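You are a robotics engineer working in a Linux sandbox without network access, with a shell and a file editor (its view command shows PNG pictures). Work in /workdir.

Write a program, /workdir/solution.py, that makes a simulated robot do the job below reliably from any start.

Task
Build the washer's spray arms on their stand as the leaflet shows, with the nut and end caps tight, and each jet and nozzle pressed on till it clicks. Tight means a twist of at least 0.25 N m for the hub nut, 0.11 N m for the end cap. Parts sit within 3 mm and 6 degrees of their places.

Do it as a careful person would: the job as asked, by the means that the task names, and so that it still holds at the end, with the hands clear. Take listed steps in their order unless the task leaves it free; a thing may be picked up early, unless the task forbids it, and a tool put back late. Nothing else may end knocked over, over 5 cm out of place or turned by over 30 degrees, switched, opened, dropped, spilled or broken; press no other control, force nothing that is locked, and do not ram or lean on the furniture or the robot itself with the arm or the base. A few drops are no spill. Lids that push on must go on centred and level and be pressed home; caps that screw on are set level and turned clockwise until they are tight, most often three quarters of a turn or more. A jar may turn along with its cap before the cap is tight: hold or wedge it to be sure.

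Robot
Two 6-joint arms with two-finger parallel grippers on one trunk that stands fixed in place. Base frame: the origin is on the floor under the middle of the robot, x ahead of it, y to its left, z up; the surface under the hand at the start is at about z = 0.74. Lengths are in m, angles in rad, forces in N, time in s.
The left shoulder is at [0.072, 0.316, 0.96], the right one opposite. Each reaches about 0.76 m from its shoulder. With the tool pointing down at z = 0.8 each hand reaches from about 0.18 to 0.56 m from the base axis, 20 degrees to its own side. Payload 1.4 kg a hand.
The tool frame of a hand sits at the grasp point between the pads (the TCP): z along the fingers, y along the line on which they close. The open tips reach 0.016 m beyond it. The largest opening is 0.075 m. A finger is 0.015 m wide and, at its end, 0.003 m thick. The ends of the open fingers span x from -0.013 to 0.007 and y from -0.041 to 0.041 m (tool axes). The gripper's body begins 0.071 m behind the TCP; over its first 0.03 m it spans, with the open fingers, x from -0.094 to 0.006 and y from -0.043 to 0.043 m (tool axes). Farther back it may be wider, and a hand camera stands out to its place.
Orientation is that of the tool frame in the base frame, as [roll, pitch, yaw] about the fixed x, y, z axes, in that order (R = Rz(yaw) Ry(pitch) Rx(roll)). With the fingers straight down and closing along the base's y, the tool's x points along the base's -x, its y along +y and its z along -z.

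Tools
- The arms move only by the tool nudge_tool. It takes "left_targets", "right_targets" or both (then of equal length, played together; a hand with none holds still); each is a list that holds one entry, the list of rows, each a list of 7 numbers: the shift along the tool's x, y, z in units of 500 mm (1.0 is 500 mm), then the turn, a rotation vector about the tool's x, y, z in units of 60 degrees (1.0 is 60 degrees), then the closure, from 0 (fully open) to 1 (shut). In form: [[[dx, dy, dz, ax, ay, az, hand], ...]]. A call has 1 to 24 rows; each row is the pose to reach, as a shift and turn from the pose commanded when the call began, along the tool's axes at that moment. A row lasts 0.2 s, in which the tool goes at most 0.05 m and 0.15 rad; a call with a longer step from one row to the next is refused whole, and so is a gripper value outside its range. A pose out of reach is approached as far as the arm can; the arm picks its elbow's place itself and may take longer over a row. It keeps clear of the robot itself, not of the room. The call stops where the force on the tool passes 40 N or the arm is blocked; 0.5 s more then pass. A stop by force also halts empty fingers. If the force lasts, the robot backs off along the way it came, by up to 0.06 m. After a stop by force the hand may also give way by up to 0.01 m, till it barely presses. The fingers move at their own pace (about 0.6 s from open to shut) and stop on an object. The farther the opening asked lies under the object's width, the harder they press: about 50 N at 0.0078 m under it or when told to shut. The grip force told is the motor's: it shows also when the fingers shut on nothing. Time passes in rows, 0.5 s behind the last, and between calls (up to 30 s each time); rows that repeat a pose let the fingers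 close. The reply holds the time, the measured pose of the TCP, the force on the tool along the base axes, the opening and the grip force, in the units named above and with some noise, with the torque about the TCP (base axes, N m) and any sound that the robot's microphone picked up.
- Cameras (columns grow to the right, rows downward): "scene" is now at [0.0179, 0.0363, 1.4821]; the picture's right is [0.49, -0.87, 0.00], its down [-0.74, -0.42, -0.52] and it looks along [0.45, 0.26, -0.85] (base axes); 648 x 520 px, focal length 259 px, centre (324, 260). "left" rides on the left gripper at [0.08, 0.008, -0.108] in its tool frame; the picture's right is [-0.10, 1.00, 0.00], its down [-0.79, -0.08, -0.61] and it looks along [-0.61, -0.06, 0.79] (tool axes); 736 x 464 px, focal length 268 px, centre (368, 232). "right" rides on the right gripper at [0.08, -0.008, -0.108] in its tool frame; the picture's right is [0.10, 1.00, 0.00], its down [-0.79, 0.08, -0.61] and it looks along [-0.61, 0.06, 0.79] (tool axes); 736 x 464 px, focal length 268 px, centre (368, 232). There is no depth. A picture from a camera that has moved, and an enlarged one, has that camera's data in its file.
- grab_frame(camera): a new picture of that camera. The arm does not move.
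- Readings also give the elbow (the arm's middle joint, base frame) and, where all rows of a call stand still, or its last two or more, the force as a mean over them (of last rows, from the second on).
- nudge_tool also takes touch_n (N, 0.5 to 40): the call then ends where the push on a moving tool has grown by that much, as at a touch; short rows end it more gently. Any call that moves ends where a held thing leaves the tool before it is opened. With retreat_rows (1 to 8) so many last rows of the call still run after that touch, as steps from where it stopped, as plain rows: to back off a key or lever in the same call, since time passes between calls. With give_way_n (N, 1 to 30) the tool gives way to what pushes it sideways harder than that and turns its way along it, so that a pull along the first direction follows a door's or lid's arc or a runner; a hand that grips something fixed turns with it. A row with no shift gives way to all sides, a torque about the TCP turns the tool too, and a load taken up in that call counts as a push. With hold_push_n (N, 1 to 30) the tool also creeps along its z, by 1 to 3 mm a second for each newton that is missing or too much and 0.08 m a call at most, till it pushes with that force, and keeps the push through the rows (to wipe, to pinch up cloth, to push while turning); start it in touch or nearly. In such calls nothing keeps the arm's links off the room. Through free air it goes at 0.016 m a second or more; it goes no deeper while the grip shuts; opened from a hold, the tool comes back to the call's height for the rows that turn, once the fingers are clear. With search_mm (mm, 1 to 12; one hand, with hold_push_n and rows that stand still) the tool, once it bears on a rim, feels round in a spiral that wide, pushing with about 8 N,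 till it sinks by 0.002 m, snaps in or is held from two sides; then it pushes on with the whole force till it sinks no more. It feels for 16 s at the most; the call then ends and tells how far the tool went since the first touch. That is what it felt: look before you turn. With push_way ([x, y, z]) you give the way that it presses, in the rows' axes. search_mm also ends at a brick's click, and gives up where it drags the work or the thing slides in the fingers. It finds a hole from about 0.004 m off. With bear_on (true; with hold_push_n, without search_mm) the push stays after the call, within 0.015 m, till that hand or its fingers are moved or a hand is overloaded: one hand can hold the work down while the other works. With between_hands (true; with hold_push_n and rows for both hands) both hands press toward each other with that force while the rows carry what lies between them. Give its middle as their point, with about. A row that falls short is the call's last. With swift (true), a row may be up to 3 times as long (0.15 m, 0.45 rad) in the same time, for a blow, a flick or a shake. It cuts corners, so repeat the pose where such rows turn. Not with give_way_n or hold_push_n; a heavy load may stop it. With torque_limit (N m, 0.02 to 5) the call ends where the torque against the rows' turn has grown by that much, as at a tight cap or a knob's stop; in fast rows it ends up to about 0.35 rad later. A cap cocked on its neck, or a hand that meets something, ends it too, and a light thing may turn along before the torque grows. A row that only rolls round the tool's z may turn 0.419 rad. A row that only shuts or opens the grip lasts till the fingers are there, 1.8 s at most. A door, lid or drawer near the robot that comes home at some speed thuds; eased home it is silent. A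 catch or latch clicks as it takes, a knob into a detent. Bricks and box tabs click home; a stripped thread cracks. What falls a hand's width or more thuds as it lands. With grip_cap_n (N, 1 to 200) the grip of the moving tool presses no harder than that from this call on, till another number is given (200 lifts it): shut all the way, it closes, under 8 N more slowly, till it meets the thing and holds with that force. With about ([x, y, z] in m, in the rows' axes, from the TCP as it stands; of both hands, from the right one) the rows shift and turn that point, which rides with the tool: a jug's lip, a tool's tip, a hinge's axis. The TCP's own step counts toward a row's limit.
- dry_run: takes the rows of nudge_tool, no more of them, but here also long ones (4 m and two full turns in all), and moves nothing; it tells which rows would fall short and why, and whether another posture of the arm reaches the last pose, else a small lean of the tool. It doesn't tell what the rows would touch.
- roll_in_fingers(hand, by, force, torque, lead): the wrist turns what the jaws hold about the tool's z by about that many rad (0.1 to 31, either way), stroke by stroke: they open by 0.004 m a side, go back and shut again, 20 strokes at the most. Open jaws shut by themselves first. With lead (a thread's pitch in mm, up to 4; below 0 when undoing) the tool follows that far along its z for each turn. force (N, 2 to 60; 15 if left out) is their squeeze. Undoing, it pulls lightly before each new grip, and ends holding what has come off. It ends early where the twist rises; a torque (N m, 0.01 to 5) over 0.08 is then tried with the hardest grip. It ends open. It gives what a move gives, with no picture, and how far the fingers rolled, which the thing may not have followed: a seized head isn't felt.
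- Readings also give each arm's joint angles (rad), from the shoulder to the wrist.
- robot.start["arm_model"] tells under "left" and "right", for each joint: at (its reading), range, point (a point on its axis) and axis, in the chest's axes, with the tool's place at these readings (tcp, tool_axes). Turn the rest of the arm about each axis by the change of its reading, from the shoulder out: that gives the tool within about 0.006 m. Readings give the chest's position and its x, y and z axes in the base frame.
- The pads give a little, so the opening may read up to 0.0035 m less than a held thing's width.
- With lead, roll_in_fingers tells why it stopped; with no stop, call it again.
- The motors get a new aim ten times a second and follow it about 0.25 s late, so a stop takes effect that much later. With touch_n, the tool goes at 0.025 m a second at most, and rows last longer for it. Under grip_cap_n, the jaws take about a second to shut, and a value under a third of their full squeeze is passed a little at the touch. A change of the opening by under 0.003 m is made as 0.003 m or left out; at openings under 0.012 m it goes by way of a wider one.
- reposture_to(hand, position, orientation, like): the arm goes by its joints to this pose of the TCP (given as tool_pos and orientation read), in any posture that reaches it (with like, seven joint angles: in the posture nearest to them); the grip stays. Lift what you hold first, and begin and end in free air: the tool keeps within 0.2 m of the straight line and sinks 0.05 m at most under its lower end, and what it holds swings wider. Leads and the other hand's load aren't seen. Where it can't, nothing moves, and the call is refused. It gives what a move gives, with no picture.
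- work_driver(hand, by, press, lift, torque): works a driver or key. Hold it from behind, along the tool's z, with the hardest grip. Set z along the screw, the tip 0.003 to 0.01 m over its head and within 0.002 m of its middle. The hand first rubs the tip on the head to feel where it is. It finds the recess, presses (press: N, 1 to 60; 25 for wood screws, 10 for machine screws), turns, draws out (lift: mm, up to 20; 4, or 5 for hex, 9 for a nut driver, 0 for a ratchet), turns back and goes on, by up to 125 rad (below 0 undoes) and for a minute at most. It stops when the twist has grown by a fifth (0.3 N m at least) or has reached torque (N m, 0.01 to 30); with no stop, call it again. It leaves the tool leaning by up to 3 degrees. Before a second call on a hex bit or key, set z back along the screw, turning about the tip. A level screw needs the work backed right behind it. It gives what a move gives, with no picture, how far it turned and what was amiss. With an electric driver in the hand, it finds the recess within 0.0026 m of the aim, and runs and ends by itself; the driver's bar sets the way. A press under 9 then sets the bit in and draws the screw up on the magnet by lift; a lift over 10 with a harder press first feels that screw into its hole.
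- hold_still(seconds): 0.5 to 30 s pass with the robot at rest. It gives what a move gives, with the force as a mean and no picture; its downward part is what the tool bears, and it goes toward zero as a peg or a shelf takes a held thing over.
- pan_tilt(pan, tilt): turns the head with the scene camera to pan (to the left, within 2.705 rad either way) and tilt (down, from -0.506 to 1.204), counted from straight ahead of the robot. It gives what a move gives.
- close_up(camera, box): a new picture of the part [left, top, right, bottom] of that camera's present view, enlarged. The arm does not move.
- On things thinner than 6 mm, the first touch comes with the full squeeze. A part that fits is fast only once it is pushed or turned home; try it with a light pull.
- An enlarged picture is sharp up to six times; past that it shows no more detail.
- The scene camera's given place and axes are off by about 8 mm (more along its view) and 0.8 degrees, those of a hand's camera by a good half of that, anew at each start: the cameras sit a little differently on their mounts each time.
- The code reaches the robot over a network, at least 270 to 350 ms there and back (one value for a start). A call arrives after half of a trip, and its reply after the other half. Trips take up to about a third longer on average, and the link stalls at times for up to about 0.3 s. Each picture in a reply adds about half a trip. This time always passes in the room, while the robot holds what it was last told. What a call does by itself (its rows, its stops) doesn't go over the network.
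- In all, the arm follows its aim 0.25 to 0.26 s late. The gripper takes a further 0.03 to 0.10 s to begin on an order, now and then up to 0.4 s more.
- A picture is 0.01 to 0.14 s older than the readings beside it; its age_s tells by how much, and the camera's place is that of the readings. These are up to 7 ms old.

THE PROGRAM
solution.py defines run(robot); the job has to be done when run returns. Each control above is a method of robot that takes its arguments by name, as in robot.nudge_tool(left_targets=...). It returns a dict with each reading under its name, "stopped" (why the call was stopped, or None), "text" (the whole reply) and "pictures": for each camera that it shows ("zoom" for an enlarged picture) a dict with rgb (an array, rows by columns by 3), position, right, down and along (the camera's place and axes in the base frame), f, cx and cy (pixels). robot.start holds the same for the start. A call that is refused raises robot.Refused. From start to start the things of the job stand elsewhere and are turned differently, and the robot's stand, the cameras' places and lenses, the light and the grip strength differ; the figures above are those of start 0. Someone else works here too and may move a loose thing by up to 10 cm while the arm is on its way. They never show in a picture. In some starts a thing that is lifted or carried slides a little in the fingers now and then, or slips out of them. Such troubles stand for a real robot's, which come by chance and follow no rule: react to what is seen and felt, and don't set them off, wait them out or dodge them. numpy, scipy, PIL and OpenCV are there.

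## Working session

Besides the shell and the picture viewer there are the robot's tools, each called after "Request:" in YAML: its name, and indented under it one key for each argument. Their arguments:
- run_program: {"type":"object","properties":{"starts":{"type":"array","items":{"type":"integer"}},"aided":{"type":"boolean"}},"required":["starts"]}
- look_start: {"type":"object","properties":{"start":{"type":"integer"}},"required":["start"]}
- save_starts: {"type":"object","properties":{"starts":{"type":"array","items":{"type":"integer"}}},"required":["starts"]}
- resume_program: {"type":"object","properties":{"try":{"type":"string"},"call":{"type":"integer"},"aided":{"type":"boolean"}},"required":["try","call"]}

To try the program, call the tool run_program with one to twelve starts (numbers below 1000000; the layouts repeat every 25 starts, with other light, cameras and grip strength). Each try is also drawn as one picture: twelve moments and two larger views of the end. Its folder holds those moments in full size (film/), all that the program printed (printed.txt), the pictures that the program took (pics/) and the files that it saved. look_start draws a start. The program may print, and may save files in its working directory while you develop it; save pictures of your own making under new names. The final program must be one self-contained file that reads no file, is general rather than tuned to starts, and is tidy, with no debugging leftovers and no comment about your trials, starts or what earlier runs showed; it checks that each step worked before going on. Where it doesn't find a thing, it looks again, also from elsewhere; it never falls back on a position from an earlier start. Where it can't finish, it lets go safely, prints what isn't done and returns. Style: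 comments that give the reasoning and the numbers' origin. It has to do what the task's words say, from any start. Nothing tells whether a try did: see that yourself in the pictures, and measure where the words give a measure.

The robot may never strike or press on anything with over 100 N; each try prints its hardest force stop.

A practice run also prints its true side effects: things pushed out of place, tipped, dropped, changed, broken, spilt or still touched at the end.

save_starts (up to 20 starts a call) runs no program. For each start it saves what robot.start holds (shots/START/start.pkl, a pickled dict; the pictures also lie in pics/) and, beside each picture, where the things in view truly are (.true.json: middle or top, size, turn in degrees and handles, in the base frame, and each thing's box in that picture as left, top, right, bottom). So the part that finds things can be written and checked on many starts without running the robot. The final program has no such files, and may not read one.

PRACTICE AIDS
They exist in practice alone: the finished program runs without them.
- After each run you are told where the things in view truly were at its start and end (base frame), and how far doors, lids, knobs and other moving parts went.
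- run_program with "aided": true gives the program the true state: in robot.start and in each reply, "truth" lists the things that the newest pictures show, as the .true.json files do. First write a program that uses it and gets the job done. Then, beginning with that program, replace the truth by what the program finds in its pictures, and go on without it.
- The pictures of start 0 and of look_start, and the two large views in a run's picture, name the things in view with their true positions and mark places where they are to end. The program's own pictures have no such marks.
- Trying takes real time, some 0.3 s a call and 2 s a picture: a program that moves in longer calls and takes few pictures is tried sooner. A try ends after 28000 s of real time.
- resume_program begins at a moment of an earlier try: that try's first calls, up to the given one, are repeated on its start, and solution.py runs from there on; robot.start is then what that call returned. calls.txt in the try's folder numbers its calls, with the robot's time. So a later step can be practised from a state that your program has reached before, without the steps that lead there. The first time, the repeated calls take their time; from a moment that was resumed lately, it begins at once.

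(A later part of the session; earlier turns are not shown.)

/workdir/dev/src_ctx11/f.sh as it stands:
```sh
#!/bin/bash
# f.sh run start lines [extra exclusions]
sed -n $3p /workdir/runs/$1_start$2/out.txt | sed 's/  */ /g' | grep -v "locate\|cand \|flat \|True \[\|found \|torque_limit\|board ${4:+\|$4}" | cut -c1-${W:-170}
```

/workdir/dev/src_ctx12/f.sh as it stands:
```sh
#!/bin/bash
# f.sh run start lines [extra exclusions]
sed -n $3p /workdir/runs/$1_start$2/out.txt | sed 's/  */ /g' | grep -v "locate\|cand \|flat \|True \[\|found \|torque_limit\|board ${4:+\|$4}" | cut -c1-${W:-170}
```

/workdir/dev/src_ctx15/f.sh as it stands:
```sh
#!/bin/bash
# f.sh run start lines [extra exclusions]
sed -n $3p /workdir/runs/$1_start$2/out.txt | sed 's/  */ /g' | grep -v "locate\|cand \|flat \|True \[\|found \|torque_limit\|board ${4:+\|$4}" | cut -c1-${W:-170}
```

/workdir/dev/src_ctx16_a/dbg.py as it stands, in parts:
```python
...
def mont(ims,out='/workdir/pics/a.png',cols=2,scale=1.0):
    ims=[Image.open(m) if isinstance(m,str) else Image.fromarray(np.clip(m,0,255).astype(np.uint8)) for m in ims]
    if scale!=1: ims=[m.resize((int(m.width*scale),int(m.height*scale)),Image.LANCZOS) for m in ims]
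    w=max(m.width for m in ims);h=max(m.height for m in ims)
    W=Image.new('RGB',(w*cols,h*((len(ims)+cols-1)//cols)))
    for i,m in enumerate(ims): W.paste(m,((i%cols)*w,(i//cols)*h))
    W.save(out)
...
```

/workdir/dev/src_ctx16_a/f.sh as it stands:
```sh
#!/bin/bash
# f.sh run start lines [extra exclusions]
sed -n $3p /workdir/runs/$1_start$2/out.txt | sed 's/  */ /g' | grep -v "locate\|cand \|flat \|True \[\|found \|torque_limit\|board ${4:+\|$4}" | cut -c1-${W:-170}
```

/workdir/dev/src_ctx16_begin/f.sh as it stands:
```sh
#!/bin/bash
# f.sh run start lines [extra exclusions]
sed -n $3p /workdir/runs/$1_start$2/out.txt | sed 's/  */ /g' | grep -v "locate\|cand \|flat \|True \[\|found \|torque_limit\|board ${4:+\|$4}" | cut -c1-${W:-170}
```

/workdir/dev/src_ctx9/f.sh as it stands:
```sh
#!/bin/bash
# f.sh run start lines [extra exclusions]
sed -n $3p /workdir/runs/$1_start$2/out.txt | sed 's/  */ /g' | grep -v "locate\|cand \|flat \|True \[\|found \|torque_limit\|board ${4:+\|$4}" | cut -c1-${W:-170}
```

Request:
run_program:
  starts: [47,48,49,50,51,52,53,54,56,57,59,62]
  aided: true

```text
start 47: the program ran to its end; ended at 1786 s after 831 calls; force stops 0; side effects: none; picture: runs/052_start47/film.png
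truly, at the start (base frame, m): arm stand middle [0.503, 0.102, 0.802], turned 103.0 degrees; bearing ring middle [0.703, 0.5, 0.752], turned -90.0 degrees; wash arm middle [0.545, 0.34, 0.772], turned 0.0 degrees; arm spacer middle [0.607, -0.206, 0.757], turned -56.0 degrees; rinse arm middle [0.541, -0.129, 0.768], turned 0.0 degrees; thrust washer middle [0.5, -0.259, 0.76], turned -90.0 degrees; hub nut middle [0.368, -0.258, 0.758], turned 92.0 degrees; end cap middle [0.41, 0.47, 0.757], turned -90.0 degrees; end cap middle [0.475, 0.47, 0.757], turned -90.0 degrees; wash jet middle [0.356, 0.265, 0.749], turned -170.0 degrees; wash jet middle [0.47, 0.405, 0.757], turned -90.0 degrees; wash jet middle [0.53, 0.405, 0.757], turned -90.0 degrees; wash jet middle [0.649, 0.399, 0.757], turned 35.0 degrees; rinse nozzle middle [0.376, -0.068, 0.749], turned 56.0 degrees; rinse nozzle middle [0.485, -0.173, 0.757], turned -177.0 degrees; rinse nozzle middle [0.548, -0.224, 0.757], turned 100.0 degrees
truly, at the end (base frame, m): arm stand middle [0.362, 0.157, 0.802], turned 108.0 degrees; bearing ring middle [0.361, 0.158, 0.784], turned -92.0 degrees; wash arm middle [0.362, 0.157, 0.804], turned -73.0 degrees; arm spacer middle [0.362, 0.156, 0.818], turned -14.0 degrees; rinse arm middle [0.362, 0.157, 0.838], turned 16.0 degrees; thrust washer middle [0.361, 0.157, 0.843], turned -69.0 degrees; hub nut middle [0.362, 0.157, 0.855], turned -28.0 degrees; end cap middle [0.405, 0.012, 0.818], turned -161.0 degrees; end cap middle [0.318, 0.303, 0.818], turned -79.0 degrees; wash jet middle [0.347, 0.207, 0.818], turned -113.0 degrees; wash jet middle [0.39, 0.063, 0.818], turned -154.0 degrees; wash jet middle [0.377, 0.107, 0.818], turned -95.0 degrees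; wash jet middle [0.334, 0.251, 0.818], turned -79.0 degrees; rinse nozzle middle [0.475, 0.19, 0.851], turned 93.0 degrees; rinse nozzle middle [0.421, 0.174, 0.851], turned 166.0 degrees; rinse nozzle middle [0.302, 0.14, 0.851], turned 138.0 degrees
done

start 48: the program ran to its end; ended at 1918 s after 953 calls; force stops 0; side effects: none; picture: runs/052_start48/film.png
truly, at the start (base frame, m): arm stand middle [0.432, 0.124, 0.802], turned -41.0 degrees; bearing ring middle [0.696, 0.458, 0.752], turned 7.0 degrees; wash arm middle [0.545, 0.34, 0.772], turned 0.0 degrees; arm spacer middle [0.619, -0.284, 0.757], turned -67.0 degrees; rinse arm middle [0.545, -0.12, 0.768], turned 0.0 degrees; thrust washer middle [0.505, -0.25, 0.76], turned -90.0 degrees; hub nut middle [0.382, -0.221, 0.758], turned 143.0 degrees; end cap middle [0.357, 0.478, 0.754], turned 107.0 degrees; end cap middle [0.475, 0.47, 0.757], turned -90.0 degrees; wash jet middle [0.327, 0.278, 0.749], turned 8.0 degrees; wash jet middle [0.47, 0.405, 0.757], turned -90.0 degrees; wash jet middle [0.545, 0.391, 0.757], turned 177.0 degrees; wash jet middle [0.619, 0.394, 0.757], turned 171.0 degrees; rinse nozzle middle [0.274, -0.103, 0.749], turned -68.0 degrees; rinse nozzle middle [0.47, -0.18, 0.757], turned -90.0 degrees; rinse nozzle middle [0.503, -0.193, 0.757], turned 58.0 degrees
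truly, at the end (base frame, m): arm stand middle [0.344, 0.114, 0.802], turned -66.0 degrees; bearing ring middle [0.345, 0.114, 0.784], turned -98.0 degrees; wash arm middle [0.344, 0.114, 0.804], turned -68.0 degrees; arm spacer middle [0.344, 0.112, 0.818], turned -39.0 degrees; rinse arm middle [0.344, 0.114, 0.838], turned 21.0 degrees; thrust washer middle [0.344, 0.114, 0.843], turned -33.0 degrees; hub nut middle [0.344, 0.114, 0.855], turned 22.0 degrees; end cap middle [0.287, 0.255, 0.818], turned 43.0 degrees; end cap middle [0.4, -0.028, 0.818], turned -173.0 degrees; wash jet middle [0.38, 0.023, 0.818], turned -89.0 degrees; wash jet middle [0.363, 0.065, 0.818], turned 26.0 degrees; wash jet middle [0.324, 0.162, 0.818], turned -157.0 degrees; wash jet middle [0.307, 0.205, 0.818], turned 56.0 degrees; rinse nozzle middle [0.454, 0.157, 0.852], turned 28.0 degrees; rinse nozzle middle [0.402, 0.137, 0.851], turned -108.0 degrees; rinse nozzle middle [0.286, 0.091, 0.851], turned 117.0 degrees
Setback: the jet does not go on
done

start 49: the program ran to its end; ended at 1904 s after 921 calls; force stops 0; side effects: none; picture: runs/052_start49/film.png
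truly, at the start (base frame, m): arm stand middle [0.507, 0.254, 0.802], turned -122.0 degrees; bearing ring middle [0.539, 0.567, 0.752], turned 15.0 degrees; wash arm middle [0.545, 0.44, 0.772], turned 0.0 degrees; arm spacer middle [0.568, -0.176, 0.757], turned -16.0 degrees; rinse arm middle [0.545, -0.029, 0.768], turned -3.0 degrees; thrust washer middle [0.498, -0.156, 0.76], turned -93.0 degrees; hub nut middle [0.338, -0.146, 0.75], turned -37.0 degrees; end cap middle [0.426, 0.589, 0.757], turned -37.0 degrees; end cap middle [0.475, 0.57, 0.757], turned -90.0 degrees; wash jet middle [0.326, 0.448, 0.749], turned -91.0 degrees; wash jet middle [0.49, 0.501, 0.757], turned -131.0 degrees; wash jet middle [0.53, 0.505, 0.757], turned -90.0 degrees; wash jet middle [0.569, 0.64, 0.749], turned -2.0 degrees; rinse nozzle middle [0.455, 0.041, 0.749], turned 101.0 degrees; rinse nozzle middle [0.49, -0.09, 0.757], turned 74.0 degrees; rinse nozzle middle [0.573, -0.12, 0.757], turned 151.0 degrees
truly, at the end (base frame, m): arm stand middle [0.384, 0.223, 0.802], turned -122.0 degrees; bearing ring middle [0.382, 0.223, 0.784], turned -86.0 degrees; wash arm middle [0.384, 0.222, 0.804], turned 56.0 degrees; arm spacer middle [0.385, 0.222, 0.818], turned 27.0 degrees; rinse arm middle [0.384, 0.222, 0.838], turned -34.0 degrees; thrust washer middle [0.383, 0.222, 0.843], turned -5.0 degrees; hub nut middle [0.384, 0.223, 0.855], turned -102.0 degrees; end cap middle [0.468, 0.349, 0.818], turned -134.0 degrees; end cap middle [0.299, 0.096, 0.818], turned 104.0 degrees; wash jet middle [0.329, 0.141, 0.818], turned -165.0 degrees; wash jet middle [0.355, 0.179, 0.818], turned -42.0 degrees; wash jet middle [0.413, 0.266, 0.818], turned -150.0 degrees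; wash jet middle [0.438, 0.304, 0.818], turned -90.0 degrees; rinse nozzle middle [0.481, 0.157, 0.851], turned 114.0 degrees; rinse nozzle middle [0.435, 0.188, 0.851], turned 124.0 degrees; rinse nozzle middle [0.332, 0.257, 0.851], turned 103.0 degrees
done

start 50: the program ran to its end; ended at 1875 s after 894 calls; force stops 0; side effects: none; picture: runs/052_start50/film.png
truly, at the start (base frame, m): arm stand middle [0.564, 0.246, 0.802], turned -66.0 degrees; bearing ring middle [0.684, 0.632, 0.751], turned 154.0 degrees; wash arm middle [0.545, 0.44, 0.772], turned 0.0 degrees; arm spacer middle [0.619, -0.202, 0.757], turned -57.0 degrees; rinse arm middle [0.56, 0.019, 0.761], turned -160.0 degrees; thrust washer middle [0.505, -0.15, 0.76], turned -90.0 degrees; hub nut middle [0.349, -0.016, 0.75], turned -38.0 degrees; end cap middle [0.238, 0.489, 0.75], turned 28.0 degrees; end cap middle [0.475, 0.57, 0.757], turned -90.0 degrees; wash jet middle [0.23, 0.557, 0.749], turned -111.0 degrees; wash jet middle [0.47, 0.505, 0.757], turned -90.0 degrees; wash jet middle [0.522, 0.392, 0.749], turned -176.0 degrees; wash jet middle [0.516, 0.585, 0.757], turned 127.0 degrees; rinse nozzle middle [0.251, -0.136, 0.749], turned 10.0 degrees; rinse nozzle middle [0.487, -0.088, 0.757], turned 125.0 degrees; rinse nozzle middle [0.52, -0.105, 0.757], turned -124.0 degrees
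truly, at the end (base frame, m): arm stand middle [0.372, 0.212, 0.802], turned -75.0 degrees; bearing ring middle [0.371, 0.211, 0.784], turned 171.0 degrees; wash arm middle [0.372, 0.212, 0.804], turned -77.0 degrees; arm spacer middle [0.372, 0.211, 0.818], turned -29.0 degrees; rinse arm middle [0.372, 0.212, 0.838], turned -168.0 degrees; thrust washer middle [0.372, 0.212, 0.843], turned -3.0 degrees; hub nut middle [0.372, 0.212, 0.855], turned -118.0 degrees; end cap middle [0.405, 0.064, 0.818], turned 11.0 degrees; end cap middle [0.338, 0.36, 0.818], turned -40.0 degrees; wash jet middle [0.36, 0.263, 0.818], turned -140.0 degrees; wash jet middle [0.383, 0.161, 0.818], turned -155.0 degrees; wash jet middle [0.393, 0.116, 0.818], turned 46.0 degrees; wash jet middle [0.35, 0.308, 0.818], turned 33.0 degrees; rinse nozzle middle [0.311, 0.198, 0.851], turned 146.0 degrees; rinse nozzle middle [0.487, 0.237, 0.851], turned 136.0 degrees; rinse nozzle middle [0.432, 0.225, 0.851], turned -46.0 degrees
done

start 51: the program ran to its end; ended at 1846 s after 891 calls; force stops 0; side effects: none; picture: runs/052_start51/film.png
truly, at the start (base frame, m): arm stand middle [0.458, 0.048, 0.802], turned 108.0 degrees; bearing ring middle [0.542, 0.449, 0.752], turned -14.0 degrees; wash arm middle [0.545, 0.29, 0.772], turned 0.0 degrees; arm spacer middle [0.718, -0.311, 0.757], turned 24.0 degrees; rinse arm middle [0.545, -0.17, 0.768], turned 0.0 degrees; thrust washer middle [0.505, -0.3, 0.76], turned -90.0 degrees; hub nut middle [0.38, -0.277, 0.758], turned 39.0 degrees; end cap middle [0.41, 0.42, 0.757], turned -90.0 degrees; end cap middle [0.46, 0.4, 0.757], turned -141.0 degrees; wash jet middle [0.333, 0.431, 0.749], turned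 56.0 degrees; wash jet middle [0.47, 0.355, 0.757], turned -90.0 degrees; wash jet middle [0.674, 0.444, 0.757], turned -60.0 degrees; rinse nozzle middle [0.458, -0.324, 0.757], turned -103.0 degrees; rinse nozzle middle [0.507, -0.097, 0.749], turned 66.0 degrees; rinse nozzle middle [0.51, -0.238, 0.757], turned -83.0 degrees; rinse nozzle middle [0.673, -0.251, 0.757], turned -102.0 degrees
truly, at the end (base frame, m): arm stand middle [0.362, 0.06, 0.802], turned 112.0 degrees; bearing ring middle [0.361, 0.06, 0.784], turned -72.0 degrees; wash arm middle [0.362, 0.06, 0.804], turned -68.0 degrees; arm spacer middle [0.362, 0.059, 0.818], turned 112.0 degrees; rinse arm middle [0.362, 0.06, 0.838], turned 20.0 degrees; thrust washer middle [0.363, 0.06, 0.843], turned -50.0 degrees; hub nut middle [0.362, 0.06, 0.855], turned -83.0 degrees; end cap middle [0.305, 0.201, 0.818], turned -119.0 degrees; end cap middle [0.419, -0.081, 0.818], turned -175.0 degrees; wash jet middle [0.343, 0.109, 0.818], turned 169.0 degrees; wash jet middle [0.399, -0.03, 0.818], turned 147.0 degrees; wash jet middle [0.382, 0.012, 0.818], turned 110.0 degrees; wash jet middle [0.326, 0.151, 0.818], turned -170.0 degrees; rinse nozzle middle [0.304, 0.039, 0.851], turned -61.0 degrees; rinse nozzle middle [0.473, 0.101, 0.851], turned -148.0 degrees; rinse nozzle middle [0.42, 0.081, 0.851], turned -41.0 degrees
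done

start 52: the program ran to its end; ended at 1936 s after 930 calls; force stops 0; side effects: none; picture: runs/052_start52/film.png
truly, at the start (base frame, m): arm stand middle [0.504, 0.137, 0.802], turned 114.0 degrees; bearing ring middle [0.653, 0.528, 0.752], turned -105.0 degrees; wash arm middle [0.545, 0.34, 0.772], turned 0.0 degrees; arm spacer middle [0.691, -0.274, 0.757], turned -143.0 degrees; rinse arm middle [0.545, -0.12, 0.768], turned 0.0 degrees; thrust washer middle [0.505, -0.25, 0.76], turned -90.0 degrees; hub nut middle [0.456, -0.03, 0.75], turned 120.0 degrees; end cap middle [0.292, 0.441, 0.75], turned -90.0 degrees; end cap middle [0.475, 0.47, 0.757], turned -90.0 degrees; wash jet middle [0.254, 0.271, 0.749], turned 171.0 degrees; wash jet middle [0.495, 0.389, 0.757], turned -119.0 degrees; wash jet middle [0.53, 0.405, 0.757], turned -90.0 degrees; wash jet middle [0.703, 0.425, 0.757], turned 59.0 degrees; rinse nozzle middle [0.402, -0.056, 0.749], turned 75.0 degrees; rinse nozzle middle [0.47, -0.18, 0.757], turned -90.0 degrees; rinse nozzle middle [0.53, -0.18, 0.757], turned -90.0 degrees
truly, at the end (base frame, m): arm stand middle [0.361, 0.118, 0.802], turned 88.0 degrees; bearing ring middle [0.359, 0.117, 0.784], turned 177.0 degrees; wash arm middle [0.36, 0.118, 0.804], turned -94.0 degrees; arm spacer middle [0.361, 0.117, 0.818], turned -115.0 degrees; rinse arm middle [0.361, 0.117, 0.838], turned -5.0 degrees; thrust washer middle [0.361, 0.118, 0.843], turned 13.0 degrees; hub nut middle [0.361, 0.118, 0.855], turned 56.0 degrees; end cap middle [0.35, -0.034, 0.818], turned 150.0 degrees; end cap middle [0.371, 0.269, 0.818], turned -155.0 degrees; wash jet middle [0.353, 0.02, 0.818],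 turned -133.0 degrees; wash jet middle [0.357, 0.066, 0.818], turned 120.0 degrees; wash jet middle [0.364, 0.17, 0.818], turned -114.0 degrees; wash jet middle [0.367, 0.216, 0.818], turned -19.0 degrees; rinse nozzle middle [0.423, 0.112, 0.851], turned 73.0 degrees; rinse nozzle middle [0.478, 0.108, 0.851], turned -108.0 degrees; rinse nozzle middle [0.299, 0.123, 0.851], turned -45.0 degrees
Setback: the bearing ring is not where it was
Setback: the fingers missed the thrust washer
done

start 53: the program ran to its end; ended at 1715 s after 825 calls; force stops 0; side effects: none; picture: runs/052_start53/film.png
truly, at the start (base frame, m): arm stand middle [0.506, 0.055, 0.802], turned -74.0 degrees; bearing ring middle [0.698, 0.495, 0.752], turned -92.0 degrees; wash arm middle [0.545, 0.34, 0.772], turned 0.0 degrees; arm spacer middle [0.573, -0.267, 0.757], turned -108.0 degrees; rinse arm middle [0.545, -0.12, 0.768], turned 0.0 degrees; thrust washer middle [0.505, -0.25, 0.76], turned -90.0 degrees; hub nut middle [0.336, -0.264, 0.75], turned -134.0 degrees; end cap middle [0.273, 0.416, 0.75], turned 69.0 degrees; end cap middle [0.437, 0.481, 0.757], turned -172.0 degrees; wash jet middle [0.473, 0.27, 0.749], turned -156.0 degrees; wash jet middle [0.47, 0.405, 0.757], turned -90.0 degrees; wash jet middle [0.547, 0.388, 0.757], turned 76.0 degrees; wash jet middle [0.639, 0.408, 0.757], turned 92.0 degrees; rinse nozzle middle [0.261, -0.077, 0.749], turned -123.0 degrees; rinse nozzle middle [0.47, -0.18, 0.757], turned -90.0 degrees; rinse nozzle middle [0.5, -0.169, 0.757], turned 4.0 degrees
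truly, at the end (base frame, m): arm stand middle [0.373, 0.106, 0.802], turned -89.0 degrees; bearing ring middle [0.373, 0.107, 0.784], turned 149.0 degrees; wash arm middle [0.372, 0.106, 0.804], turned -90.0 degrees; arm spacer middle [0.372, 0.106, 0.818], turned -80.0 degrees; rinse arm middle [0.373, 0.107, 0.838], turned -1.0 degrees; thrust washer middle [0.372, 0.106, 0.843], turned -35.0 degrees; hub nut middle [0.373, 0.106, 0.855], turned -104.0 degrees; end cap middle [0.373, 0.258, 0.818], turned -56.0 degrees; end cap middle [0.372, -0.046, 0.818], turned -153.0 degrees; wash jet middle [0.372, 0.008, 0.818], turned 68.0 degrees; wash jet middle [0.372, 0.054, 0.818], turned 133.0 degrees; wash jet middle [0.373, 0.158, 0.818], turned 16.0 degrees; wash jet middle [0.373, 0.204, 0.818], turned 0.0 degrees; rinse nozzle middle [0.435, 0.105, 0.852], turned -59.0 degrees; rinse nozzle middle [0.311, 0.107, 0.851], turned 8.0 degrees; rinse nozzle middle [0.49, 0.105, 0.851], turned 4.0 degrees
Setback: the end cap is not where it was
done

start 54: the program ran to its end; ended at 1941 s after 940 calls; force stops 0; side effects: none; picture: runs/052_start54/film.png
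truly, at the start (base frame, m): arm stand middle [0.537, 0.11, 0.802], turned 27.0 degrees; bearing ring middle [0.712, 0.448, 0.752], turned -75.0 degrees; wash arm middle [0.491, 0.304, 0.767], turned 0.0 degrees; arm spacer middle [0.683, -0.279, 0.757], turned -114.0 degrees; rinse arm middle [0.545, -0.12, 0.768], turned 0.0 degrees; thrust washer middle [0.505, -0.25, 0.76], turned -90.0 degrees; hub nut middle [0.345, -0.274, 0.75], turned -2.0 degrees; end cap middle [0.41, 0.47, 0.757], turned -90.0 degrees; end cap middle [0.475, 0.47, 0.757], turned -90.0 degrees; wash jet middle [0.399, 0.386, 0.757], turned 112.0 degrees; wash jet middle [0.47, 0.405, 0.757], turned -90.0 degrees; wash jet middle [0.477, 0.367, 0.757], turned 124.0 degrees; wash jet middle [0.59, 0.502, 0.757], turned 93.0 degrees; rinse nozzle middle [0.445, -0.049, 0.749], turned 141.0 degrees; rinse nozzle middle [0.49, -0.19, 0.757], turned 47.0 degrees; rinse nozzle middle [0.544, -0.197, 0.757], turned -78.0 degrees
truly, at the end (base frame, m): arm stand middle [0.381, 0.115, 0.802], turned 45.0 degrees; wash arm middle [0.381, 0.116, 0.804], turned 43.0 degrees; arm spacer middle [0.382, 0.114, 0.818], turned -72.0 degrees; rinse arm middle [0.381, 0.115, 0.838], turned 133.0 degrees; thrust washer middle [0.382, 0.116, 0.843], turned -48.0 degrees; hub nut middle [0.381, 0.115, 0.855], turned -110.0 degrees; end cap middle [0.271, 0.011, 0.818], turned -177.0 degrees; end cap middle [0.492, 0.22, 0.818], turned -55.0 degrees; wash jet middle [0.31, 0.048, 0.818], turned -107.0 degrees; wash jet middle [0.419, 0.151, 0.818], turned -150.0 degrees; wash jet middle [0.343, 0.08, 0.818], turned 50.0 degrees; wash jet middle [0.453, 0.183, 0.818], turned 3.0 degrees; rinse nozzle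 middle [0.462, 0.029, 0.851], turned 136.0 degrees; rinse nozzle middle [0.423, 0.07, 0.851], turned 64.0 degrees; rinse nozzle middle [0.339, 0.161, 0.851], turned -33.0 degrees; rinse nozzle middle [0.301, 0.202, 0.851], turned -35.0 degrees
Setback: the jet is not where it was
done

start 56: the program ran to its end; ended at 1890 s after 904 calls; force stops 0; side effects: none; picture: runs/052_start56/film.png
truly, at the start (base frame, m): arm stand middle [0.388, 0.434, 0.802], turned 140.0 degrees; bearing ring middle [0.18, 0.854, 0.752], turned -86.0 degrees; wash arm middle [0.216, 0.626, 0.772], turned 45.0 degrees; arm spacer middle [0.671, 0.159, 0.756], turned -132.0 degrees; rinse arm middle [0.541, 0.301, 0.768], turned 45.0 degrees; thrust washer middle [0.605, 0.18, 0.76], turned -45.0 degrees; hub nut middle [0.392, 0.137, 0.75], turned -94.0 degrees; end cap middle [0.024, 0.645, 0.757], turned 91.0 degrees; end cap middle [0.074, 0.668, 0.757], turned -45.0 degrees; wash jet middle [0.02, 0.541, 0.751], turned 55.0 degrees; wash jet middle [0.117, 0.619, 0.757], turned -45.0 degrees; wash jet middle [0.193, 0.691, 0.757], turned 76.0 degrees; wash jet middle [0.105, 0.749, 0.757], turned 33.0 degrees; rinse nozzle middle [0.426, 0.175, 0.757], turned 148.0 degrees; rinse nozzle middle [0.53, 0.205, 0.757], turned -45.0 degrees; rinse nozzle middle [0.561, 0.239, 0.757], turned 64.0 degrees
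truly, at the end (base frame, m): arm stand middle [0.388, 0.434, 0.802], turned 140.0 degrees; bearing ring middle [0.387, 0.435, 0.784], turned 153.0 degrees; wash arm middle [0.387, 0.434, 0.804], turned -42.0 degrees; rinse arm middle [0.388, 0.434, 0.838], turned 48.0 degrees; hub nut middle [0.388, 0.434, 0.855], turned 177.0 degrees; end cap middle [0.274, 0.535, 0.818], turned 32.0 degrees; end cap middle [0.501, 0.333, 0.818], turned -162.0 degrees; wash jet middle [0.349, 0.469, 0.818], turned 7.0 degrees; wash jet middle [0.426, 0.4, 0.818], turned -99.0 degrees; wash jet middle [0.461, 0.369, 0.818], turned 54.0 degrees; wash jet middle [0.314, 0.5, 0.818], turned -95.0 degrees; rinse nozzle middle [0.346, 0.388, 0.851], turned 81.0 degrees; rinse nozzle middle [0.429, 0.481, 0.851], turned 0.0 degrees; rinse nozzle middle [0.466, 0.522, 0.851], turned 19.0 degrees; rinse nozzle middle [0.309, 0.346, 0.851], turned 82.0 degrees
Setback: no hand can get at the jet
Setback: the fingers missed the jet
done

start 57: the program ran to its end; ended at 1790 s after 865 calls; force stops 0; side effects: none; picture: runs/052_start57/film.png
truly, at the start (base frame, m): arm stand middle [0.526, -0.192, 0.802], turned -114.0 degrees; bearing ring middle [0.613, 0.229, 0.752], turned 32.0 degrees; wash arm middle [0.545, 0.04, 0.772], turned 0.0 degrees; arm spacer middle [0.619, -0.545, 0.757], turned 32.0 degrees; rinse arm middle [0.545, -0.42, 0.768], turned 0.0 degrees; thrust washer middle [0.505, -0.55, 0.76], turned -90.0 degrees; hub nut middle [0.371, -0.579, 0.758], turned 167.0 degrees; end cap middle [0.41, 0.17, 0.757], turned -90.0 degrees; end cap middle [0.475, 0.17, 0.757], turned -90.0 degrees; wash jet middle [0.26, 0.163, 0.749],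 turned -80.0 degrees; wash jet middle [0.474, 0.091, 0.757], turned -178.0 degrees; wash jet middle [0.492, -0.008, 0.749], turned 86.0 degrees; wash jet middle [0.711, 0.192, 0.757], turned 168.0 degrees; rinse nozzle middle [0.362, -0.359, 0.749], turned -40.0 degrees; rinse nozzle middle [0.546, -0.51, 0.757], turned -58.0 degrees; rinse nozzle middle [0.485, -0.466, 0.757], turned 8.0 degrees
truly, at the end (base frame, m): arm stand middle [0.357, -0.191, 0.802], turned -113.0 degrees; bearing ring middle [0.358, -0.19, 0.784], turned 31.0 degrees; wash arm middle [0.356, -0.191, 0.804], turned 66.0 degrees; arm spacer middle [0.357, -0.192, 0.818], turned 136.0 degrees; rinse arm middle [0.357, -0.19, 0.838], turned -25.0 degrees; hub nut middle [0.357, -0.191, 0.855], turned 127.0 degrees; end cap middle [0.296, -0.33, 0.818], turned 149.0 degrees; end cap middle [0.417, -0.052, 0.818], turned -103.0 degrees; wash jet middle [0.377, -0.143, 0.818], turned -89.0 degrees; wash jet middle [0.336, -0.239, 0.818], turned -128.0 degrees; wash jet middle [0.317, -0.281, 0.818], turned -60.0 degrees; wash jet middle [0.396, -0.101, 0.818], turned 89.0 degrees; rinse nozzle middle [0.301, -0.164, 0.851], turned -4.0 degrees; rinse nozzle middle [0.464, -0.241, 0.851], turned -45.0 degrees; rinse nozzle middle [0.413, -0.217, 0.851], turned 65.0 degrees; rinse nozzle middle [0.25, -0.14, 0.851], turned 70.0 degrees
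Setback: the nozzle has been moved
Setback: the nozzle has been moved
Setback: the nozzle has been moved
Setback: the nozzle has been moved
done

start 59: the program ran to its end; ended at 1217 s after 610 calls; force stops 1, the hardest at 40 N; side effects: none; picture: runs/052_start59/film.png
truly, at the start (base frame, m): arm stand middle [0.48, 0.163, 0.802], turned -68.0 degrees; bearing ring middle [0.634, 0.577, 0.752], turned 135.0 degrees; wash arm middle [0.545, 0.44, 0.772], turned 0.0 degrees; arm spacer middle [0.656, -0.173, 0.757], turned 60.0 degrees; rinse arm middle [0.545, -0.02, 0.768], turned 0.0 degrees; thrust washer middle [0.505, -0.15, 0.76], turned -90.0 degrees; hub nut middle [0.391, -0.127, 0.758], turned -91.0 degrees; end cap middle [0.234, 0.48, 0.75], turned -48.0 degrees; end cap middle [0.475, 0.57, 0.757], turned -90.0 degrees; wash jet middle [0.366, 0.371, 0.749], turned -13.0 degrees; wash jet middle [0.494, 0.51, 0.757], turned 60.0 degrees; wash jet middle [0.53, 0.505, 0.757], turned -90.0 degrees; wash jet middle [0.489, 0.642, 0.75], turned 178.0 degrees; rinse nozzle middle [0.427, -0.179, 0.757], turned 10.0 degrees; rinse nozzle middle [0.47, -0.08, 0.757], turned -90.0 degrees; rinse nozzle middle [0.549, -0.093, 0.757], turned 108.0 degrees
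truly, at the end (base frame, m): arm stand middle [0.378, 0.162, 0.802], turned -90.0 degrees; bearing ring middle [0.378, 0.163, 0.784], turned 124.0 degrees; wash arm middle [0.378, 0.162, 0.804], turned -92.0 degrees; arm spacer middle [0.378, 0.161, 0.818], turned 79.0 degrees; rinse arm middle [0.378, 0.162, 0.838], turned -2.0 degrees; thrust washer middle [0.379, 0.162, 0.843], turned -44.0 degrees; hub nut middle [0.378, 0.162, 0.855], turned -170.0 degrees; end cap middle [0.374, 0.01, 0.824], turned 45.0 degrees; end cap middle [0.475, 0.57, 0.757], turned -90.0 degrees; wash jet middle [0.366, 0.371, 0.749], turned -13.0 degrees; wash jet middle [0.494, 0.51, 0.757], turned 60.0 degrees; wash jet middle [0.53, 0.505, 0.757], turned -90.0 degrees; wash jet middle [0.489, 0.642, 0.75], turned 178.0 degrees; rinse nozzle middle [0.427, -0.179, 0.757], turned 10.0 degrees; rinse nozzle middle [0.47, -0.08, 0.757], turned -90.0 degrees; rinse nozzle middle [0.549, -0.093, 0.757], turned 107.0 degrees
Setback: the end cap does not go on
Setback: the stand is not where it was
Setback: the stand is not where it was
Setback: the stand is not where it was
Setback: the stand is not where it was
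Setback: the stand is not where it was
Setback: the stand is not where it was
Setback: the stand is not where it was
Setback: the stand is not where it was
Setback: the stand is not where it was
Not done: too many setbacks 6

start 62: the program ran to its end; ended at 1837 s after 893 calls; force stops 0; side effects: none; picture: runs/052_start62/film.png
truly, at the start (base frame, m): arm stand middle [0.526, -0.184, 0.802], turned -50.0 degrees; bearing ring middle [0.69, 0.235, 0.75], turned -53.0 degrees; wash arm middle [0.545, 0.04, 0.772], turned 0.0 degrees; arm spacer middle [0.63, -0.491, 0.757], turned 48.0 degrees; rinse arm middle [0.551, -0.379, 0.76], turned -179.0 degrees; thrust washer middle [0.505, -0.55, 0.76], turned -90.0 degrees; hub nut middle [0.453, -0.547, 0.758], turned -82.0 degrees; end cap middle [0.41, 0.17, 0.757], turned -90.0 degrees; end cap middle [0.475, 0.17, 0.757], turned -90.0 degrees; wash jet middle [0.333, 0.168, 0.749], turned 164.0 degrees; wash jet middle [0.47, 0.105, 0.757], turned -90.0 degrees; wash jet middle [0.53, 0.105, 0.757], turned -90.0 degrees; wash jet middle [0.634, 0.118, 0.757], turned 126.0 degrees; rinse nozzle middle [0.389, -0.551, 0.757], turned -74.0 degrees; rinse nozzle middle [0.47, -0.48, 0.757], turned -90.0 degrees; rinse nozzle middle [0.54, -0.451, 0.757], turned -115.0 degrees
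truly, at the end (base frame, m): arm stand middle [0.381, -0.17, 0.802], turned -60.0 degrees; bearing ring middle [0.382, -0.169, 0.784], turned -102.0 degrees; wash arm middle [0.381, -0.17, 0.804], turned -62.0 degrees; arm spacer middle [0.381, -0.17, 0.818], turned 137.0 degrees; rinse arm middle [0.381, -0.17, 0.838], turned -152.0 degrees; thrust washer middle [0.38, -0.17, 0.843], turned -34.0 degrees; hub nut middle [0.381, -0.17, 0.855], turned -116.0 degrees; end cap middle [0.31, -0.035, 0.818], turned -133.0 degrees; end cap middle [0.451, -0.305, 0.818], turned -85.0 degrees; wash jet middle [0.357, -0.124, 0.818], turned 135.0 degrees; wash jet middle [0.426, -0.257, 0.818], turned -169.0 degrees; wash jet middle [0.405, -0.216, 0.818], turned -41.0 degrees; wash jet middle [0.335, -0.083, 0.818], turned 68.0 degrees; rinse nozzle middle [0.326, -0.199, 0.851], turned 73.0 degrees; rinse nozzle middle [0.436, -0.141, 0.851], turned -26.0 degrees; rinse nozzle middle [0.485, -0.115, 0.851], turned -74.0 degrees
done
```

```bash
cd /workdir/src; n=$(grep -n "seat 6" ../runs/052_start59/out.txt | cut -d: -f1); W=170 ./f.sh 052 59 "$n,$((n+260))" 'arm places\|settle\|truth' | head -n 90
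```

```text
---- seat 6 end cap
 inspect end cap 0.9 [-1.2 -1. 6.9] [-0.0895 -0.095 0.9914] ground 0.7452
 plan end cap 4.9 left tilts [8, 0] roomy 1 1 to None
 hover end cap 0.78 [-1.5 4.2 -0.3 -0.6 -0.5 -0.2]
 dip 5.2 -> [0.3 1.1 1.2] [0.2, -0.6, 4.1]
 shut 0.0264 50.8 [ 0.3 1.1 0.8 -0. 2.1 -11.2]
 grip end cap 0.73 0.63 change [ -2.6 -0.6 0.7 2.7 -16.1 0.7] middle [-0.7 -0.1 12.7] width 0.0264
 guide [0.57] [0.84] [-0.4 0.7 -0.8 -0.3 0.1 -0.5]
 grip end cap 0.66 0.52 change [ 0.1 -0. 0. -0. -0. -0. ] middle [-0.7 -0.1 12.7] width 0.0265
 guide [0.55] [0.87] [-1.3 -1. 0. -0. -0.1 -0.3]
 dip 17.4 -> [-0.1 -1.8 14.3] [-6.1, 3.3, 7.9]
 dip 14.3 -> [-2. -4.7 11.3] [-7.8, 4.0, 9.4]
 entered [-2. -4.7 11.3] [-7.8, 4.0, 9.4] 0.0265
 NOT ON 0
 guide [0.54] [0.89] [ 1.8 3. 2.7 -0.8 0.2 0.9]
 grip end cap 0.74 0.6 change [ 1.4 0.3 -2.8 0.6 0.5 0.1] middle [0.7 0.2 9.9] width 0.0264
 guide [0.58, 0.6, 0.58, 0.55, 0.54, 0.48, 0.43, 0.43] [0.91, 0.89, 0.91, 0.84, 0.86, 0.91, 0.45, 0.44] [ 2. 0.9 -3.9 0.7 -0.2 0.3]
 guide [0.51] [0.87] [ 3.2 1.6 -0.5 -0.1 0. 1.3]
 dip 15.8 -> [ 1.3 -2.5 15.6] [-9.6, 4.1, 7.0]
 dip 15.6 -> [-0.5 -5.5 14.4] [-8.6, 5.0, 11.2]
 entered [-0.5 -5.5 14.4] [-8.6, 5.0, 11.2] 0.0263
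 NOT ON 1
 guide [0.57] [0.91] [ 2.2 1.8 2.7 -0.8 0.1 1.5]
 grip end cap 0.76 0.57 change [ 2.2 0. -1.1 0.2 2.9 0.1] middle [2.5 0.3 8.7] width 0.0263
 guide [0.62, 0.64, 0.62, 0.61, 0.57, 0.54, 0.45, 0.4] [0.91, 0.91, 0.91, 0.9, 0.9, 0.91, 0.9, 0.43] [ 4. 2.4 -3.4 0.5 -0.1 0.6]
 guide [0.58] [0.89] [ 0.4 -1.2 -0.3 -0.1 -0. 0.4]
 dip 16.0 -> [-2.3 -4.9 15.5] [-9.1, 4.0, 6.1]
 dip 15.5 -> [-4.5 -8.5 14.9] [-8.3, 5.0, 11.6]
 entered [-4.5 -8.5 14.9] [-8.3, 5.0, 11.6] 0.0264
 NOT ON 2
SETBACK the end cap does not go on [('fill', 2652), ('mount', 2111)]
=== checkpoint setback call 482 t 998
 dip 73.0 -> [43. 44. 72.7] [-1.4, 9.4, 29.5]
 dip 72.7 -> [41.4 44.5 72. ] [-0.1, 8.3, 28.2]
 put [41.3 43.6 72.1 3.5 0.1 1.9]
 [490 nudge_tool 1022s] {} ['stopped in row 1 (left hand): the force on the tool passed its limit at 40 N (the readings are from after the stop); the commanded pose is no
 rating 0.4890502
 guide [0.32, 0.31, 0.31, 0.31, 0.31, 0.3, 0.29] [0.29, 0.29, 0.29, 0.29, 0.31, 0.29, 0.34] [-15.4 4.3 -5.4 0.3 -0.2 -3. ]
SETBACK the stand is not where it was [('fill', 2640), ('look_at', 2630), ('see_mounted', 2005), ('see_seat', 1987)]
=== checkpoint setback call 504 t 1043
 guide [0.33, 0.31, 0.31, 0.3, 0.3, 0.3, 0.29] [0.32, 0.32, 0.28, 0.3, 0.3, 0.3, 0.35] [-13.8 2.2 -7.6 0.5 -0.2 -2.3]
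SETBACK the stand is not where it was [('fill', 2640), ('look_at', 2630), ('see_mounted', 2005), ('see_seat', 1987)]
=== checkpoint setback call 517 t 1064
 guide [0.32, 0.31, 0.3, 0.29, 0.29, 0.29, 0.27] [0.26, 0.25, 0.31, 0.3, 0.28, 0.29, 0.3] [-14.5 3. -4.7 0.2 -0.1 -2.7]
SETBACK the stand is not where it was [('fill', 2640), ('look_at', 2630), ('see_mounted', 2005), ('see_seat', 1987)]
=== checkpoint setback call 530 t 1085
 guide [0.33, 0.31, 0.31, 0.31, 0.3, 0.28, 0.28] [0.31, 0.31, 0.29, 0.26, 0.31, 0.27, 0.3] [-14. 3.1 -3.2 0.1 -0.1 -2.4]
SETBACK the stand is not where it was [('fill', 2640), ('look_at', 2630), ('see_mounted', 2005), ('see_seat', 1987)]
```

```bash
cd /workdir/src; ls ../runs/052_start59/dbg | awk -F_ '$1>=445 && $1<=505' | tr '\n' ' '; grep -n "truth" ../runs/052_start59/out.txt | tail -n 11 | head -2 | cut -c1-700; python - <<'EOF'
import glob,os
from dbg import mont
fs=sorted(f for f in glob.glob('/workdir/runs/052_start59/dbg/*') if 445<=int(os.path.basename(f)[:4])<=482 and ('cap' in f or 'noton' in f))
print(len(fs));mont(fs[:9],cols=3,scale=0.6)
EOF
```

```text
0448_175_seat_0.87.jpg 0448_177_seat_0.87.jpg 0455_179_noton.jpg 0459_180_seat_0.91.jpg 0459_182_seat_0.91.jpg 0460_184_grip_end_cap_0.76.jpg 0467_186_seat_0.91.jpg 0467_188_seat_0.91.jpg 0473_190_seat_0.89.jpg 0473_192_seat_0.89.jpg 0481_194_noton.jpg 0500_195_bench.jpg 0504_196_badseat.jpg 0504_197_badseat.jpg 522:   truth [('arm stand', [0.37, 0.195, 0.802], 0), ('bearing ring', [0.37, 0.196, 0.784], 0), ('wash arm', [0.37, 0.195, 0.804], 0), ('arm spacer', [0.371, 0.194, 0.818], 0), ('rinse arm', [0.37, 0.195, 0.838], 0), ('thrust washer', [0.371, 0.195, 0.843], 0)]
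574:   truth [('arm stand', [0.378, 0.162, 0.802], 0), ('bearing ring', [0.378, 0.163, 0.784], 0), ('wash arm', [0.378, 0.162, 0.804], 0), ('arm spacer', [0.378, 0.161, 0.818], 0), ('rinse arm', [0.378, 0.162, 0.838], 0), ('thrust washer', [0.379, 0.162, 0.843], 0)]
3
```

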